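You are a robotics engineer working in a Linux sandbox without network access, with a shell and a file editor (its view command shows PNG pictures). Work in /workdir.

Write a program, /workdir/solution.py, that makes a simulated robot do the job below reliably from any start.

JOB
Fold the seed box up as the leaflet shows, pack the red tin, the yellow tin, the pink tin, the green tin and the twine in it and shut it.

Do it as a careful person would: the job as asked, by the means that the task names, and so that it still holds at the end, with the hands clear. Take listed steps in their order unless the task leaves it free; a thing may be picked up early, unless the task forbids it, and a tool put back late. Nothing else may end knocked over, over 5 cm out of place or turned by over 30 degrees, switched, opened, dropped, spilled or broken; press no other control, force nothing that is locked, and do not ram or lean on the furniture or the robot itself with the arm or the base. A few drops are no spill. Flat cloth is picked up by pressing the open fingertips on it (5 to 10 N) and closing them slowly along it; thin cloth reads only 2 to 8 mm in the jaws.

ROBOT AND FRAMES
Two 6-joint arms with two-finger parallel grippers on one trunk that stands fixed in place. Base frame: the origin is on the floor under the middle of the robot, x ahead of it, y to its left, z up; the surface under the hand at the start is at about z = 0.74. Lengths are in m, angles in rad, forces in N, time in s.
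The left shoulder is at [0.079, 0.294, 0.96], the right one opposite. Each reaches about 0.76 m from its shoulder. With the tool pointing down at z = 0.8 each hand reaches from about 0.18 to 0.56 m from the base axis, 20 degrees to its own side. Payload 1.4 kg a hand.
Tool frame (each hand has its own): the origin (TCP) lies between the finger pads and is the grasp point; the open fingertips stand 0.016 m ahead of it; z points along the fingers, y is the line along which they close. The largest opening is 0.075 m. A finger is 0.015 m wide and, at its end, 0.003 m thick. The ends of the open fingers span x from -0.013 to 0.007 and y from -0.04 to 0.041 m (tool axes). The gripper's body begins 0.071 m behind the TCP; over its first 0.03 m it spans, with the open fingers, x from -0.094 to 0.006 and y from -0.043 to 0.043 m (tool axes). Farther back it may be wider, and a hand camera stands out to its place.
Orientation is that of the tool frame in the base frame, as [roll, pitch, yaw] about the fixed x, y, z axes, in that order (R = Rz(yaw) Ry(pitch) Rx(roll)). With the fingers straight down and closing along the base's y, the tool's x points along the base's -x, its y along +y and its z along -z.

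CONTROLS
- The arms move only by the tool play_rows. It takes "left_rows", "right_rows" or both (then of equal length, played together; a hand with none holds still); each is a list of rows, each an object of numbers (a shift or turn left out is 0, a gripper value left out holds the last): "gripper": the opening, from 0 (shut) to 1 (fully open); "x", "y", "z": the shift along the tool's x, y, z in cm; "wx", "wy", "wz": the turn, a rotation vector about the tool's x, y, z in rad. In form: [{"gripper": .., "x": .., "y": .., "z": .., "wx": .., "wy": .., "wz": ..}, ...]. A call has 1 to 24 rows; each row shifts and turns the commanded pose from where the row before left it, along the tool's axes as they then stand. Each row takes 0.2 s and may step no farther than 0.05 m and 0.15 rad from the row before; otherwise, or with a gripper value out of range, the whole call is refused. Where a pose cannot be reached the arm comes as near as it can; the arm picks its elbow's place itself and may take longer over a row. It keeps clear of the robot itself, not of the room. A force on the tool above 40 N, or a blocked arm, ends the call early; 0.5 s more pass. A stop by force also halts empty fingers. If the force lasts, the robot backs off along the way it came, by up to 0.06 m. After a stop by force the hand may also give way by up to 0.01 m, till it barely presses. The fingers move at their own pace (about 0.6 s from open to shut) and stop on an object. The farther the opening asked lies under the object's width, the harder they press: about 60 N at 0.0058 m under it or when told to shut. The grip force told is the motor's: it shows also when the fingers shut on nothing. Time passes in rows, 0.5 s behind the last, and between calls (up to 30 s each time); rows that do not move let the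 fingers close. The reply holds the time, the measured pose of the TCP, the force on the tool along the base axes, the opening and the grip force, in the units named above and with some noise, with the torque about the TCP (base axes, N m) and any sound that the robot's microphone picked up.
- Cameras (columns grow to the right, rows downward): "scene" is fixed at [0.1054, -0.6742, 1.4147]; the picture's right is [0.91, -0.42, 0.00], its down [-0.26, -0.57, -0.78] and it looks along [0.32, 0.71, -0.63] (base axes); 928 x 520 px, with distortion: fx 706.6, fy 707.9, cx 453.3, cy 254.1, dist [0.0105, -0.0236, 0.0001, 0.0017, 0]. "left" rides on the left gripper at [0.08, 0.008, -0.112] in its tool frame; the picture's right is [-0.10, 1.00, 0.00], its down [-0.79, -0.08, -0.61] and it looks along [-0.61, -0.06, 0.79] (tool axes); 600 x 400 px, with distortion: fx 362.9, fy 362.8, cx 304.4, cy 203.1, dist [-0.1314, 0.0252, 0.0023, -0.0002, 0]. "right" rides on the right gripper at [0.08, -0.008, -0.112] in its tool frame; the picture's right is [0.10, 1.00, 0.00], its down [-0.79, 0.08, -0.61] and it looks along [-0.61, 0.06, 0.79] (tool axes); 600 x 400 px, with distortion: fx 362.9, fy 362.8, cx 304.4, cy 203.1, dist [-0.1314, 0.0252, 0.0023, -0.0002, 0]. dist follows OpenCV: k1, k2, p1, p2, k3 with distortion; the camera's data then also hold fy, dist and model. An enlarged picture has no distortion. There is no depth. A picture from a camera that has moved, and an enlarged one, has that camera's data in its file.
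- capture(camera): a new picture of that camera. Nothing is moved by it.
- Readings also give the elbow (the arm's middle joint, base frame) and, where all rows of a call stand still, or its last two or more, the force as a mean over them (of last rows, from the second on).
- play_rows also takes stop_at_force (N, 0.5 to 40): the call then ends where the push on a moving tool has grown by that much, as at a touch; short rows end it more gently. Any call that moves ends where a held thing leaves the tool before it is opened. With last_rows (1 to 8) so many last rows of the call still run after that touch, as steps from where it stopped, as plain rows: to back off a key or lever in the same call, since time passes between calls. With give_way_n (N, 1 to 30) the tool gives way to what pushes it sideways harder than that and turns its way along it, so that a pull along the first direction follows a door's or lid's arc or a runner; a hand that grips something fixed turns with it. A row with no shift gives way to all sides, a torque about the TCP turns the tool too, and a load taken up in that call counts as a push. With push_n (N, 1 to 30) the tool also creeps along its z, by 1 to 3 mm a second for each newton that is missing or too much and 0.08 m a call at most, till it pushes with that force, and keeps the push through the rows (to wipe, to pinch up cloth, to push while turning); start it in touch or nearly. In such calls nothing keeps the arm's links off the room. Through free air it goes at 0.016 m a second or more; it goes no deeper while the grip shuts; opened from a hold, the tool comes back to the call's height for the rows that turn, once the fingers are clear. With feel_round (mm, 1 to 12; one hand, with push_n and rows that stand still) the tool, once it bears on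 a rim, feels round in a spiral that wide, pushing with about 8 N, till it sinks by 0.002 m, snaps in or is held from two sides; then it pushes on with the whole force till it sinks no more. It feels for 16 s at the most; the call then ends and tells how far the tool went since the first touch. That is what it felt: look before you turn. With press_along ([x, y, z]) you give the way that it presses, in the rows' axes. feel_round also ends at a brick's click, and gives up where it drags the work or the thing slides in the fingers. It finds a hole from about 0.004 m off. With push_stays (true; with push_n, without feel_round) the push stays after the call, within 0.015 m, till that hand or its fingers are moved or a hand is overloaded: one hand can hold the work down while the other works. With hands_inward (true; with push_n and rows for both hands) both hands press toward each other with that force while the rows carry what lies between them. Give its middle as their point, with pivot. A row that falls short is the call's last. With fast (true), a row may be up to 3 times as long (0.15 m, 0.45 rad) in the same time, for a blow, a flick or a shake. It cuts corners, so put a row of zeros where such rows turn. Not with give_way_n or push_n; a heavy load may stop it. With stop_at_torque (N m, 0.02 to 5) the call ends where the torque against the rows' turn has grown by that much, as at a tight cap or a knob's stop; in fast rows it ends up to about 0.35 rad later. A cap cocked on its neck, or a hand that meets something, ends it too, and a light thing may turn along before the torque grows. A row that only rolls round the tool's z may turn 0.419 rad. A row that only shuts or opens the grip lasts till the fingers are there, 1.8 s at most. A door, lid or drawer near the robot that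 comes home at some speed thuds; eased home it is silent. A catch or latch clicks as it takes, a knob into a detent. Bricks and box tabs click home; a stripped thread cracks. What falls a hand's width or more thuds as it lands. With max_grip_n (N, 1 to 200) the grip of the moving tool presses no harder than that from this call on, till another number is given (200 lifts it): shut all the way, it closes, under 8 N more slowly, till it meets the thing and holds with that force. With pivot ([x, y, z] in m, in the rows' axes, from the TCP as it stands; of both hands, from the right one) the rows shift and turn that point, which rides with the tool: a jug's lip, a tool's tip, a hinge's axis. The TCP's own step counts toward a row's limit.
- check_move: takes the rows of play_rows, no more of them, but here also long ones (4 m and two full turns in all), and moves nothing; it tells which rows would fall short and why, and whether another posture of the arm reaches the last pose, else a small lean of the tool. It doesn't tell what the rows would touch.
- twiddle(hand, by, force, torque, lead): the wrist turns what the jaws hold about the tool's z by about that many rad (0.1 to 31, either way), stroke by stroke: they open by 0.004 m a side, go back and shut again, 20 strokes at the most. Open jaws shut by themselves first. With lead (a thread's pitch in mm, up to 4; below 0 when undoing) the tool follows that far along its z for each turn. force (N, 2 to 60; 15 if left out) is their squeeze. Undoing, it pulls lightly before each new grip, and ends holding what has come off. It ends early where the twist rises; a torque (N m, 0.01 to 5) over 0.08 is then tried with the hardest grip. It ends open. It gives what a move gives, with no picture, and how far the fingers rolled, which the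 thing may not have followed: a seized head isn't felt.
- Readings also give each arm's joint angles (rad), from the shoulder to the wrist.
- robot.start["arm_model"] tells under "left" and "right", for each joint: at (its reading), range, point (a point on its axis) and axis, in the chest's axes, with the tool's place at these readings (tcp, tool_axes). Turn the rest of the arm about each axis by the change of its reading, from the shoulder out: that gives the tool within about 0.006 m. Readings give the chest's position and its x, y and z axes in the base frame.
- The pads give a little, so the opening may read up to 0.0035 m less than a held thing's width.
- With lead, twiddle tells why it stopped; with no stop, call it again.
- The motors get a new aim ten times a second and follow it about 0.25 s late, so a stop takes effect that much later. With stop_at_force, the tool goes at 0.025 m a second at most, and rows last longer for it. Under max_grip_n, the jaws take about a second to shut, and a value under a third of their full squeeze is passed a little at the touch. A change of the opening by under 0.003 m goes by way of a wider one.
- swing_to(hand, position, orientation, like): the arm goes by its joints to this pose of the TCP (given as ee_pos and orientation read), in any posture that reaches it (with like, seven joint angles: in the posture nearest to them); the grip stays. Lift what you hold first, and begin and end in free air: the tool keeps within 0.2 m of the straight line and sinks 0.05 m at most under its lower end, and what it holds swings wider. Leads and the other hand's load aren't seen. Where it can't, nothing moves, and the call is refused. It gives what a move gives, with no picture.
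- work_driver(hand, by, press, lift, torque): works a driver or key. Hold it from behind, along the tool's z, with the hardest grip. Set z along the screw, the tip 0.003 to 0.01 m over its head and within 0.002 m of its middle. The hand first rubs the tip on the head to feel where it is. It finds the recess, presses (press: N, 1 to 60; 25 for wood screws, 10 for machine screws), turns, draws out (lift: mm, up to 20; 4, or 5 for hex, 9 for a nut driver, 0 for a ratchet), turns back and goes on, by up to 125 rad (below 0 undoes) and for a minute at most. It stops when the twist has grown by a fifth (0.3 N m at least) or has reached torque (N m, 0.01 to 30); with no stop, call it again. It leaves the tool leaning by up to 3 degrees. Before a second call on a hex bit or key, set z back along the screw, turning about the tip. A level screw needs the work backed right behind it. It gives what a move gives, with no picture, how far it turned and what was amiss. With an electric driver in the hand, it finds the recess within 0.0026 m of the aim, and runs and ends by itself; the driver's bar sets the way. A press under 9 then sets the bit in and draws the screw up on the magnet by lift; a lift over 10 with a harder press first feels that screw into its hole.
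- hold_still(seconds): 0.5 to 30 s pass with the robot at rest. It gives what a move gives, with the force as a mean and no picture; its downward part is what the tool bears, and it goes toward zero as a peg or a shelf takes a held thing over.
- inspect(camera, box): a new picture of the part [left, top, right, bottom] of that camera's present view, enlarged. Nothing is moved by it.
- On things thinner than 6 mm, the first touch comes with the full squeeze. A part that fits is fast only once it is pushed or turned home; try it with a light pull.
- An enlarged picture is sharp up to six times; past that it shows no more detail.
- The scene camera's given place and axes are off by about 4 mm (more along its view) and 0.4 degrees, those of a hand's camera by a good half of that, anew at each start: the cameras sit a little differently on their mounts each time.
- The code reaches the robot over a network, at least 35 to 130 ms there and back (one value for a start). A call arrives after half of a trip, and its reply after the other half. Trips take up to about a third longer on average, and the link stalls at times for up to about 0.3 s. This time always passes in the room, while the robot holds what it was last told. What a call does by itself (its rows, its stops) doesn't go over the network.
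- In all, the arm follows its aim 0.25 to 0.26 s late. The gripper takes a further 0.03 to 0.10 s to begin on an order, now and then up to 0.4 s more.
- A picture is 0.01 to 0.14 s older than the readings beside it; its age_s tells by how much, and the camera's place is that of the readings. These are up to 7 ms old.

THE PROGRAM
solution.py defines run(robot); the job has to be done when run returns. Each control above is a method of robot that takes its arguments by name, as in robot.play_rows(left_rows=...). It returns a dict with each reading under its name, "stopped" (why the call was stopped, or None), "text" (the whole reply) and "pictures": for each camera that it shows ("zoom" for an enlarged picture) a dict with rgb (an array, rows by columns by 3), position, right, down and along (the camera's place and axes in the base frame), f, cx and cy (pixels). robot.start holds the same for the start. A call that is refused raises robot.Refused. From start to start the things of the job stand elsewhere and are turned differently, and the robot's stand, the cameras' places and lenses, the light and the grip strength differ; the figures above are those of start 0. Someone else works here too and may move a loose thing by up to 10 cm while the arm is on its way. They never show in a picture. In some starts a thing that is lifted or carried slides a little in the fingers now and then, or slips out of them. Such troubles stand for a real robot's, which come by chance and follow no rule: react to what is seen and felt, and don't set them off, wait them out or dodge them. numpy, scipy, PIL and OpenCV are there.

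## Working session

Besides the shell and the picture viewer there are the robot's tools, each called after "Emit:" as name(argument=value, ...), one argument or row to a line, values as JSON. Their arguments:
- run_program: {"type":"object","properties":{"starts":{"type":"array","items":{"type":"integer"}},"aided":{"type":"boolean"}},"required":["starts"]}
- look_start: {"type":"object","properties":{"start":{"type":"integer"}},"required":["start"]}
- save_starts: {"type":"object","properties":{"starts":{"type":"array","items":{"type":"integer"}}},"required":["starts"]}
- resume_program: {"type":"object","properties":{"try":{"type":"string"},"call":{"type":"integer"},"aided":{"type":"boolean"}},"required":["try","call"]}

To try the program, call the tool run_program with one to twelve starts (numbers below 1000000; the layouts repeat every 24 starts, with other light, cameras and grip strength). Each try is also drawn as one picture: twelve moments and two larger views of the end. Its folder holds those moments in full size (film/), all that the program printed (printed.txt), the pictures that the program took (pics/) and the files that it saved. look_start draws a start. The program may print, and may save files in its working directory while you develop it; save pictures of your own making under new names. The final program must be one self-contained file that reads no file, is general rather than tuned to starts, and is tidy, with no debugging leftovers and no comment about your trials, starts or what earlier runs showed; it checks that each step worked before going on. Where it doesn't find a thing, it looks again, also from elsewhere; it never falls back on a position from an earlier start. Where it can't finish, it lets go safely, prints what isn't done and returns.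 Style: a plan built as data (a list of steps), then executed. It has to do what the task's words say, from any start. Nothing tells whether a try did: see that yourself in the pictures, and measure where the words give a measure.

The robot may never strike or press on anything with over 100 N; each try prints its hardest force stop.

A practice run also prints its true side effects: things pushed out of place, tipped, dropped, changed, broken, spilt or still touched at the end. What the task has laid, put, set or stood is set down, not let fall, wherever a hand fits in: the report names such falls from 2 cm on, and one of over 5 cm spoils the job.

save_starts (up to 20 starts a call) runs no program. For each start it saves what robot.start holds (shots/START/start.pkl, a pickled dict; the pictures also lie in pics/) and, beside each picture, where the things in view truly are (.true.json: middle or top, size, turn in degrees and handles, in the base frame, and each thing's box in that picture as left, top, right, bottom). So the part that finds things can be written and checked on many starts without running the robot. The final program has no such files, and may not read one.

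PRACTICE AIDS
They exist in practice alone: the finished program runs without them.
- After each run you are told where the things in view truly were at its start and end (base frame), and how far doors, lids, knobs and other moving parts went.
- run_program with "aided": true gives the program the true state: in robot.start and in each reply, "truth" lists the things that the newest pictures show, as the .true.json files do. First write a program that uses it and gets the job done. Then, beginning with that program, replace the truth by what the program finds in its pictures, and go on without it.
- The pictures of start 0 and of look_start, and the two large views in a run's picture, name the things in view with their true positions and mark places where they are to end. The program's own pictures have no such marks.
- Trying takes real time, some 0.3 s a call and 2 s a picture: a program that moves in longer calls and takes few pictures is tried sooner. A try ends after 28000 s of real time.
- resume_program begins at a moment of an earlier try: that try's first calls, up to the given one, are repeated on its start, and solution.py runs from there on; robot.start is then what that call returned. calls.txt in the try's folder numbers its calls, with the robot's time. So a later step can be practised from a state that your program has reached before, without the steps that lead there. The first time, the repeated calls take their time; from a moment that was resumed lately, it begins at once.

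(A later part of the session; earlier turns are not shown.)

View /workdir/runs/068_start13/film.png

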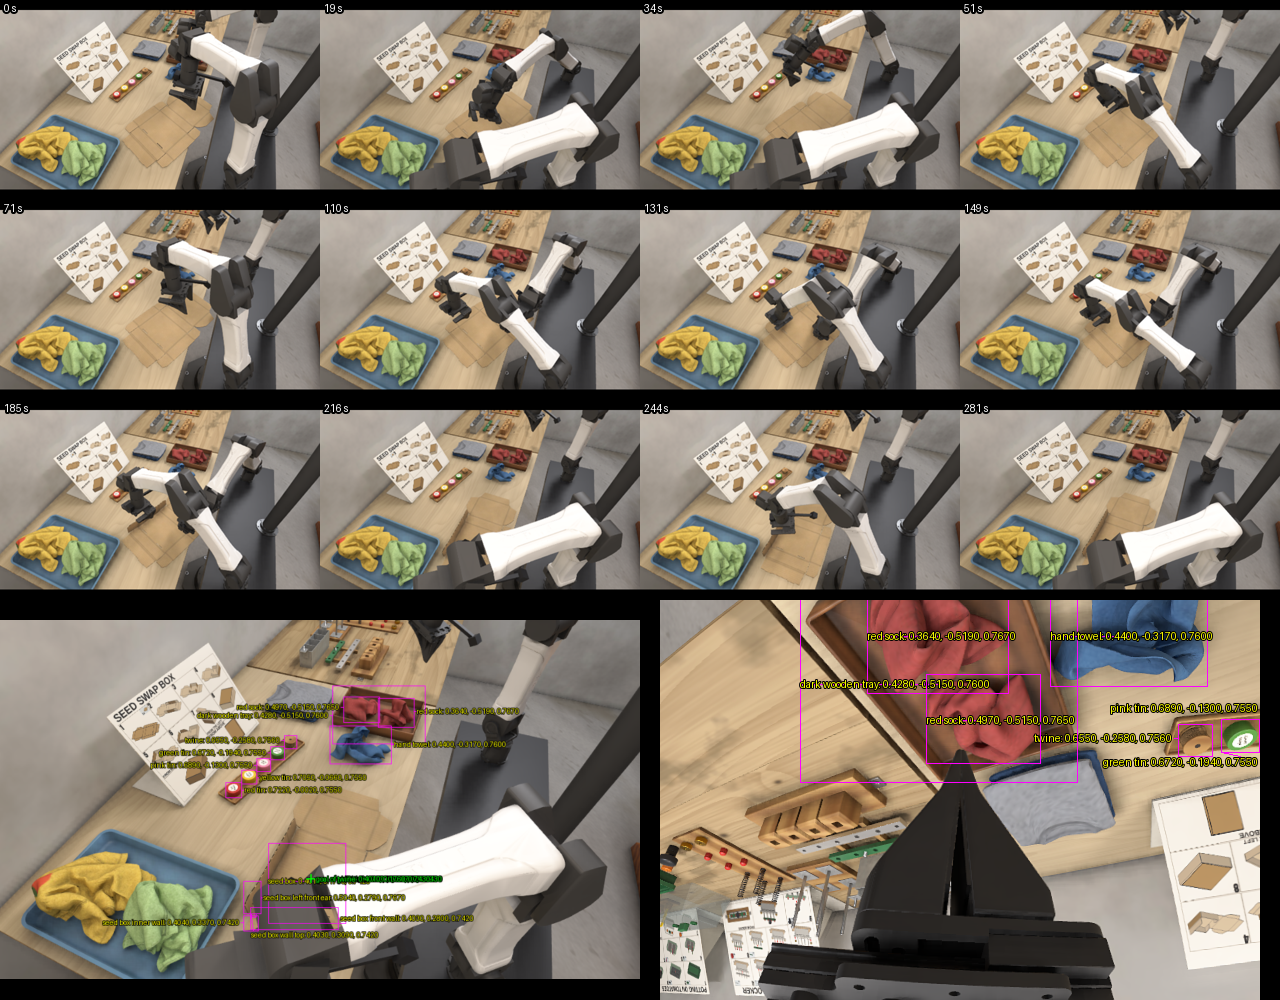

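View /workdir/runs/068_start19/film.png

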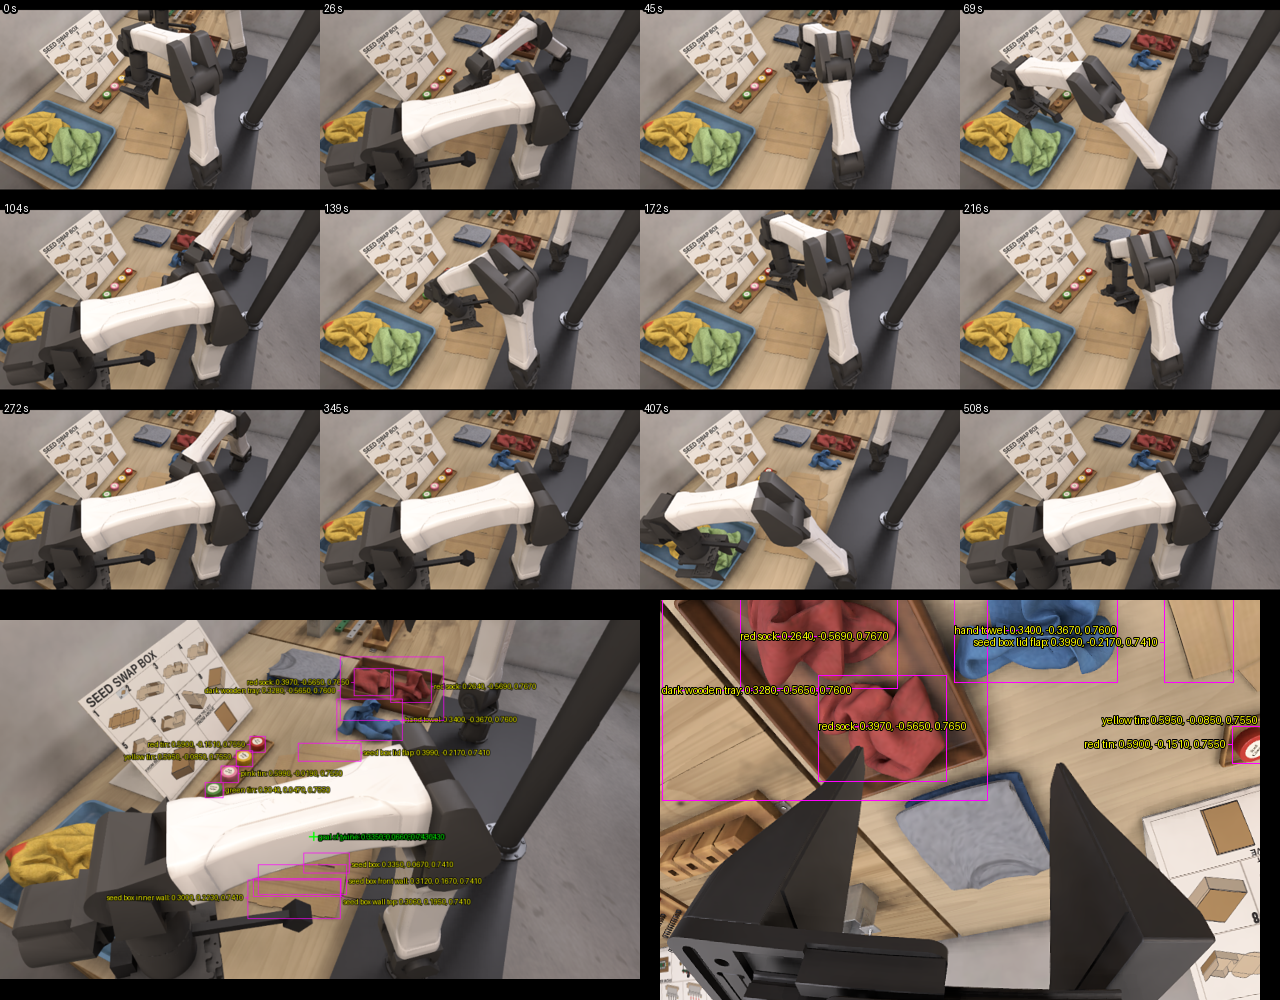

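```bash
cd /workdir; cat dev/dbg.py; cat dev/flat.py
```

```text
import pickle, time, builtins, os, glob, traceback
TRIES=6; DEV=True
_LOG=open('log.txt','w')
def print(*a,**k): builtins.print(*a,file=_LOG,flush=True)
np.set_printoptions(precision=1, suppress=True, linewidth=200)
TNAMES={'left side':'far side','right side':'near side','left front ear':'far front ear','left back ear':'far back ear','right front ear':'near front ear','right back ear':'near back ear','front wall':'front','wall top':'top','inner wall':'inner','back wall':'back','lid':'lid','lid flap':'flap','left lid wing':'far wing','right lid wing':'near wing'}
short=lambda n:n if ' ' not in n else ''.join(w[0] for w in n.split()).upper()
LAST={}; GAUGE=[np.eye(4)]
def true_folds(r): return {TNAMES[t['name'][9:]]:t['now'] for t in r.get('truth') or [] if t['name'].startswith('seed box') and t['name'][9:] in TNAMES}
def true_box(r):
    b={t['name']:t for t in r.get('truth') or []}.get('seed box')
    return None if b is None else box_frame(b['centre'][0],b['centre'][1],np.radians(b['yaw']-180))
def tr(r):
    out=[]; T={t['name']:t for t in r.get('truth') or []}; b=T.get('seed box')
    if b:
        s=f"box {b['centre'][0]*1000:.0f} {b['centre'][1]*1000:.0f} {b['yaw']%360-180:.0f}"+(f" tilt {b['tilt']}" if b['tilt'] else '')
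        if LAST.get('box')!=s: out.append(s); LAST['box']=s
    for n,a in true_folds(r).items():
        if abs(LAST.get(n,0)-a)>1.0: out.append(f"{short(n)}={a:.0f}"); LAST[n]=a
    for n in GOODS:
        if n in T:
            c=np.array(T[n]['centre'])*1000
            if n in LAST and np.abs(c-LAST[n]).max()>2.5: out.append(f"{n.split()[0]} {c.round().astype(int)}"+(f" tilt {T[n]['tilt']}" if T[n]['tilt']>3 else '')); LAST[n]=c
            LAST.setdefault(n,c)
    return ' '.join(out)
def rep(J,h,label=''):
    H=J.hands; B=J.world.box; a=H[h]; t=apply(inverse(B)@a.T,a.point)*1000; g=apply(inverse(B)@a.goal,a.point)*1000
    f=lambda v:' '.join(f'{x:.0f}' for x in v).replace('-0 ','0 ')
    print(f"[{H.reading['time_s']:.0f}]{label} {h[0].upper()} {f(t)} e {f(t-g)} w{a.width*1000:.1f}/{H.reading[h+'_finger_force']:.0f} n {f(B[:3,:3].T@a.needed())} |",tr(H.reading),*[l for l in H.reading['text'].split('\n') if 'click' in l or 'thud' in l])
def keep(E,view,reply):
    E.reply=reply; v=copy.copy(view); n=len(glob.glob('v*.pkl'))
    pickle.dump(dict(view=vars(v),box=E.world.box,fold=dict(E.world.fold),true_box=true_box(reply),true_fold=true_folds(reply),truth=reply.get('truth'),time=E.hands.reading['time_s'],errors={h:E.hands[h].error for h in HANDS}),open(f'v{n:03}.pkl','wb'))
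def report_survey(E,n):
    b=true_box(E.reply)
    if b is not None: GAUGE[0]=E.world.box@inverse(b); e=inverse(b)@E.world.box; print('survey',n,'shots; gauge',(1000*e[:2,3]).round(1),np.degrees(yaw_of(e)).round(1),tr(E.reply))
def report_look(E):
    r=E.reply; b=true_box(r); s=''
    if b is not None: e=inverse(GAUGE[0]@b)@E.world.box; s=f'err {1000*e[0,3]:.0f} {1000*e[1,3]:.0f} {np.degrees(yaw_of(e)):.0f}'
    print(f"look v{len(glob.glob('v*.pkl'))-1}",s,*[f'{short(n)}:{E.world.fold[n]:.0f}/{a:.0f}' for n,a in true_folds(r).items() if abs(E.world.fold[n]-a)>3.5],'|',tr(r))
def report_good(E,name,seen):
    t={t['name']:t for t in E.reply.get('truth') or []}.get(name)
    print(f"good v{len(glob.glob('v*.pkl'))-1}",name,seen and round(float(seen[1]),2),t and seen and (1000*(seen[0]-apply(GAUGE[0],t['centre']))[:2]).round(),'|',tr(E.reply))
def snap(J,r=0.22,c=(0,0,0.03)):
    v=SCENE[0]; p=apply(J.world.box,c); u=v.project(p); k=r*v.f[0]/np.linalg.norm(p-v.T[:3,3])
    try: J.robot.inspect(camera='scene',box=[int(max(0,u[0]-k)),int(max(0,u[1]-k*.56)),int(min(927,u[0]+k)),int(min(519,u[1]+k*.56))])
    except Exception: pass
SCENE=[]
class Counted:
    def __init__(s,robot,n=0): s.r=robot; s.n=n; s.start=robot.start; s.Refused=robot.Refused
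    def __getattr__(s,k):
        def f(**a): s.n+=1; return getattr(s.r,k)(**a)
        return f
def dev_run(robot,plan,until=99):
    here=os.path.basename(os.getcwd()); st=here.split('start')[-1]; first=0; t=robot.start['time_s']; R=Counted(robot)
    if t>0:
        def key(p): return abs(float(p.split('_')[-1][:-4])-t)
        best=min(sorted(glob.glob(f'/workdir/runs/*_start{st}/ck_*.pkl'))[::-1],key=key); c=pickle.load(open(best,'rb')); print('resume',best,t)
        R.start=c['start']; R.n=c['n']; J=Job(R); first=c['step']; GAUGE[0]=c['gauge']
        for h in HANDS: vars(J.hands[h]).update(c['arms'][h])
        vars(J.world).update(c['world']); J.world.clutter=J.world.clutter.astype(np.float32); vars(J).update(c['job']); J.hands.take(robot.start)
    else: J=Job(R)
    SCENE.append(View(R.start['pictures']['scene']))
    for k,(title,step,*args) in enumerate(plan):
        if k<first or k>=until: continue
        print('==',k,title); t0=time.process_time(); fails=0; attempt=0
        while fails<TRIES:
            try:
                J.setbacks=attempt; attempt+=1
                if attempt>1: J.recover()
                step(J,*args); break
            except (Trouble,robot.Refused) as e:
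                fails+=0.5 if isinstance(e,Moved) else 1; print('TROUBLE',traceback.extract_tb(e.__traceback__)[1:4].__repr__().replace('FrameSummary file ','').replace(os.getcwd(),'').replace('solution.py, line ','').replace('/','')[-120:],str(e)[:200],'|',tr(J.hands.reading)); snap(J)
            except Exception: print('TROUBLE',traceback.format_exc()[-700:]); return
        else: print('GIVEN UP'); return
        J.hands.take(R.hold_still(seconds=0.5))
        job={k:v for k,v in vars(J).items() if k not in('robot','hands','world','router','eyes','hold')}
        pickle.dump(dict(start=R.start,n=R.n,step=k+1,gauge=GAUGE[0],arms={h:vars(J.hands[h]) for h in HANDS},world={**vars(J.world),'clutter':J.world.clutter.astype(np.float16)},job=job),open(f"ck_{k+1}_{J.hands.reading['time_s']}.pkl",'wb'))
        print(f"-- call {R.n} t {J.hands.reading['time_s']:.0f} cpu {time.process_time()-t0:.0f}")
    if until>len(plan): J.router.go(left=None,right=None); snap(J,0.16); print('DONE')
def make_marks():
    """Points on the flat blank's dark lines (creases, slits, slots) and on its outline, with their normals."""
    lines = [((-30, 76.6), (30, 76.6)), ((-84, -271), (84, -271))] + [((-90, v), (90, v)) for v in (-127.8, -76.6, 127.8, 134.2)]
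    half = [((96.5, -70), (96.5, 70)), ((92.5, -138), (92.5, -262)), ((103, 73.3), (143, 73.3)), ((103, -73.3), (143, -73.3)),
            ((98.5, 80), (98.5, 125)), ((98.5, -80), (98.5, -125)), ((38, 70.2), (70, 70.2))]
    spans = [(np.array(a) / 1000, np.array(b) / 1000, False) for a, b in lines + half + [mirrored(line) for line in half]]
    outlines = [(1000 * panel[3]).astype(np.float32) for panel in PANELS.values()]
    for *_, outline in PANELS.values():
        for a, b in zip(outline, np.roll(outline, -1, 0)):
            beside = 1000 * (a + b) / 2 + 5 * unit(b - a)[::-1] * [1, -1]
            if np.linalg.norm(b - a) > 0.012 and all(cv2.pointPolygonTest(o, tuple(beside), False) < 0 for o in outlines):
                spans.append((a, b, True))
    marks = []
    for a, b, rim in spans:
        n, d = max(1, int(np.linalg.norm(b - a) / 0.008)), unit(b - a)
        marks += [[*(a + t * (b - a)), CARD / 2, d[1], -d[0], 0, rim] for t in (np.arange(n) + 0.5) / n]
    marks = np.array(marks)
    return marks[:, :3], marks[:, 3:6], marks[:, 6] > 0


MARKS, MARK_NORMALS, ON_RIM = make_marks()


def tones(rgb):
    """Log brightness, log warmth, and whether a pixel may be card or table."""
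    log = np.log(rgb.astype(np.float32) + 4)
    light, warmth = log.mean(2), log[..., 0] - log[..., 2]
    bright = light > np.percentile(light, 60) - 0.3
    wooden = (warmth > 0.5 * np.median(warmth[bright])) & (light > np.median(light[bright]) - 0.9)
    wooden = cv2.morphologyEx(wooden.astype(np.uint8), cv2.MORPH_CLOSE, np.ones((7, 7)))
    return np.dstack([light, warmth, cv2.erode(wooden, np.ones((5, 5)))]).astype(np.float32)


def sample(view, image, points):
    pixels = view.project(points).astype(np.float32).reshape(len(points), -1, 2)
    found = cv2.remap(image, pixels[..., 0], pixels[..., 1], cv2.INTER_LINEAR)
    return found.reshape(points.shape[:-1] + image.shape[2:])


def search_blank(view):
    """The place of the flat blank that fits the picture best, from anywhere on the table."""
    cell, corner = 0.002, np.array([-0.25, -0.65])
    x, y = np.meshgrid(corner[0] + cell * np.arange(600), corner[1] + cell * np.arange(750), indexing='ij')
    light, warmth, wooden = np.moveaxis(sample(view, tones(view.rgb), np.dstack([x, y, 0 * x + TABLE + CARD])), 2, 0)
    wooden = ndi.minimum_filter(wooden, 5) > 0.99
    xx, xy, yy = (ndi.gaussian_filter(light, 1.0, order=o) / 0.015 for o in ((2, 0), (1, 1), (0, 2)))
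    gx, gy = (ndi.gaussian_filter(warmth, 1.0, order=o) / 0.03 for o in ((1, 0), (0, 1)))
    square = np.abs(MARK_NORMALS).max(1) > 0.99
    kinds, kind_of = np.unique(np.c_[np.where(ON_RIM[:, None], MARK_NORMALS, np.abs(MARK_NORMALS)), ON_RIM][square].round(),
                               axis=0, return_inverse=True)
    best = (-np.inf, None)
    for yaw in np.radians(np.arange(-60, 61, 2.5)):
        maps = []
        for *normal, rim in kinds:
            a, b, _ = rz(yaw) @ normal
            response = -(a * gx + b * gy) if rim else a * a * xx + 2 * a * b * xy + b * b * yy
            maps.append(cv2.blur(cv2.dilate(np.tanh(response).astype(np.float32), np.ones((4, 4))) - 0.3, (3, 3)) * wooden)
        cells = np.round(MARKS[square] @ rz(yaw).T / cell).astype(int)
        score = sum(maps[k][200 + i:420 + i, 200 + j:550 + j] for k, (i, j, _) in zip(kind_of.ravel(), cells))
        if score.max() > best[0]:
            where = corner + cell * (np.array(np.unravel_index(score.argmax(), score.shape)) + 200)
            best = (score.max(), box_frame(*where, yaw))
    return best[1]


def mark_responses(view, image, box, span):
    """How much the picture looks like each mark, at offsets across the mark."""
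    step, pad = 0.0005, 12
    offsets = step * np.arange(-int(span / step) - pad, int(span / step) + pad + 1)
    along = np.cross(UP, MARK_NORMALS)[:, None, None] * np.linspace(-0.004, 0.004, 9)[:, None]
    strips = sample(view, image, apply(box, MARKS[:, None, None] + offsets[:, None, None] * MARK_NORMALS[:, None, None] + along))
    seen = ndi.minimum_filter1d(strips[..., 2].min(2), 13, axis=1) > 0.99
    ridge = ndi.gaussian_filter1d(strips[..., 0].mean(2), 3, axis=1, order=2) * 750
    edge = -ndi.gaussian_filter1d(strips[..., 1].mean(2), 2, axis=1, order=1) * 80
    return offsets[pad:-pad], (np.tanh(np.where(ON_RIM[:, None], edge, ridge)) * seen)[:, pad:-pad], seen[:, len(offsets) // 2]


def nearest_peaks(offsets, response, reach):
    """For each row the offset and height of the best peak near zero."""
    inner, before, after = response[:, 1:-1], response[:, :-2], response[:, 2:]
    peaks = np.where((inner >= before) & (inner >= after), inner, 0) * np.exp(-0.5 * (offsets[1:-1] / reach) ** 2)
    at = np.arange(len(response)), peaks.argmax(1)
    a, b, c = before[at], inner[at], after[at]
    shift = np.clip(0.5 * (a - c) / np.minimum(a - 2 * b + c, -1e-6), -1, 1)
    return offsets[1:-1][at[1]] + shift * (offsets[1] - offsets[0]), np.where(peaks[at] > 0.02, b, 0)


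def nudged(T, x):
    return T @ pose(from_rotvec(x[3:]), x[:3])


def place_camera(view, box):
    """The camera's pose in the flat blank's frame and its covariance, or None where the picture does not fit."""
    image, view = tones(view.rgb), copy.copy(view)
    offsets, response, _ = mark_responses(view, image, box, 0.05)
    response = ndi.gaussian_filter1d(ndi.maximum_filter1d(response, 7, axis=1), 2, axis=1)
    pivot = apply(inverse(box), view.on_level([[300, 100]], MID)[0])
    shifts = np.arange(-0.03, 0.031, 0.002)
    trials = np.stack(np.meshgrid(shifts, shifts, np.radians(np.arange(-7, 7.1))), -1).reshape(-1, 3)
    slopes = np.c_[MARK_NORMALS[:, :2], np.cross(MARKS - pivot, MARK_NORMALS)[:, 2]]
    indices = (np.clip(np.round((batch @ slopes.T - offsets[0]) / 0.0005).astype(int), 0, len(offsets) - 1) for batch in batches(trials, 500))
    du, dv, turn = trials[np.concatenate([response[np.arange(len(MARKS)), index].sum(1) for index in indices]).argmax()]
    first = inverse(pose(rz(turn), pivot - rz(turn) @ pivot + [du, dv, 0])) @ inverse(box) @ view.T
    x, prior = np.zeros(6), np.diag([0.02 ** -2] * 3 + [0.1 ** -2] * 3)
    for reach in (0.006, 0.004, 0.003, 0.002, 0.002, 0.0015, 0.0015):
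        view.T = box @ nudged(first, x)
        offsets, response, seen = mark_responses(view, image, box, 0.012)
        found, height = nearest_peaks(offsets, response, 1.5 * reach)
        used = height > 0.3
        if used.sum() < 30:
            return None
        rays = view.rays(view.project(apply(box, MARKS[used] + found[used, None] * MARK_NORMALS[used]))) @ view.T[:3, :3]

        def misses(x):
            T = nudged(first, x)
            d = rays @ T[:3, :3].T
            return np.sum((T[:3, 3] + d * ((CARD / 2 - T[2, 3]) / d[:, 2:]) - MARKS[used]) * MARK_NORMALS[used], 1)
        for _ in range(4):
            miss = misses(x)
            J = np.array([(misses(x + 1e-5 * d) - miss) / 1e-5 for d in np.eye(6)]).T
            weight = height[used] / (1 + (2 * miss / reach) ** 2) ** 2 / 0.001 ** 2
            information = J.T @ (J * weight[:, None]) + prior
            x = x - np.linalg.solve(information, J.T @ (weight * miss) + prior @ x)
    fitting = np.sum(np.abs(miss) < 0.001)
    if fitting < max(40, 0.5 * seen.sum(), 0.62 * used.sum()):
        return None
    return nudged(first, x), np.linalg.inv(information)


def camera_pose(hand, q, side, lens_mount, error):
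    return nudged(true_pose(hand, q, side, error) @ lens_mount, error[11:])


def calibrate(shots, box):
    """Fits both arms' errors and the blank's place to shots (posture, camera's pose over the blank, its covariance)."""
    roots = [np.linalg.cholesky(np.linalg.inv(0.5 * spread + np.diag([0.0005] * 3 + [0.003] * 3) ** 2)).T for _, _, spread in shots]

    def unpack(x):
        return dict(zip(HANDS, x[:34].reshape(2, 17) * ERROR_SPREAD)), moved(box, x[34:] / 100)

    def misses(x):
        errors, place = unpack(x)
        parts = [x[:34], 0.01 * x[34:]]
        for (posture, camera, _), root in zip(shots, roots):
            gap = inverse(camera_pose(*posture, errors[posture[0]])) @ place @ camera
            parts.append(root @ np.r_[gap[:3, 3], rotvec(gap[:3, :3])])
        return np.concatenate(parts)
    x = least_squares(misses, np.zeros(37), loss='soft_l1', f_scale=2, max_nfev=8).x
    if DEV: print('  calibrate', (np.linalg.norm(misses(x)[37:].reshape(-1, 6), axis=1)).round().astype(int))
    return unpack(x)
```

```bash
cd /workdir; echo 'TRIES=1
def run(robot): dev_run(robot,PLAN,1)' > dev/d6.py; dev/mk d6; cat dev/sm dev/lg dev/tt.py
```

```text
#!/bin/bash
# sm RUN starts...: time per step and troubles
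r=$1; shift; for s in "$@"; do echo -n "## $s: "; grep -E "^(==|--|TROUBLE|GIVEN|DONE)" /workdir/runs/${r}_start$s/log.txt | sed -E 's/hand out of reach, approached as far as the arm can: row [0-9]+//; s/; the commanded pose is now the measured one//' | cut -c1-${W:-190} | awk '/^==/{n=$2; t=$0; next} /^--/{printf "%s:%d ", n, $5-p; p=$5; next} /^TROUBLE/{print "\n   (" n ") " substr($0,9); next} {printf "%s", $0}'; echo; done
#!/bin/bash
# lg RUN starts... (F=pattern to start from, N=lines, A=1 all lines)
r=$1; shift; for s in "$@"; do echo "## $s"; sed -n "/${F:-.}/,\$p" /workdir/runs/${r}_start$s/log.txt | if [ -z "$A" ]; then grep -v "^\[.*| $\|^look $"; else cat; fi | cut -c1-200 | head -${N:-90}; done
exec(open('/workdir/dev/off.py').read())
sys.path.insert(0,'/workdir/dev')
from dv import montage
def loadv(p):
    d=pickle.load(open(p if p[0]=='/' else '/workdir/runs/'+p+'.pkl','rb')); v=object.__new__(View); vars(v).update(d['view']); v.free=d['view']['free'] if 'free' in d['view'] else uncovered(v,v.hidden); return v,d
def draw(v,box,angles,label=''):
    im=cv2.resize(v.rgb,None,fx=1.3,fy=1.3,interpolation=cv2.INTER_CUBIC); r=Rims(v,box,angles[None]).keep(v)
    for u,m,w in zip((r.pixel+.5)*1.3-.5,r.map,r.weight): cv2.circle(im,(int(u[0]*16),int(u[1]*16)),20,(255,0,0) if m<BEARINGS else (0,0,255),-1,cv2.LINE_AA,4)
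    cv2.putText(im,label,(3,18),0,0.6,(0,0,255),2); return im
def truth_of(d):
    W=World(); W.fold.update(d['fold']); W.fold.update(d['true_fold']); W.box=d['true_box'] if d['true_box'] is not None else d['box']; return W
```

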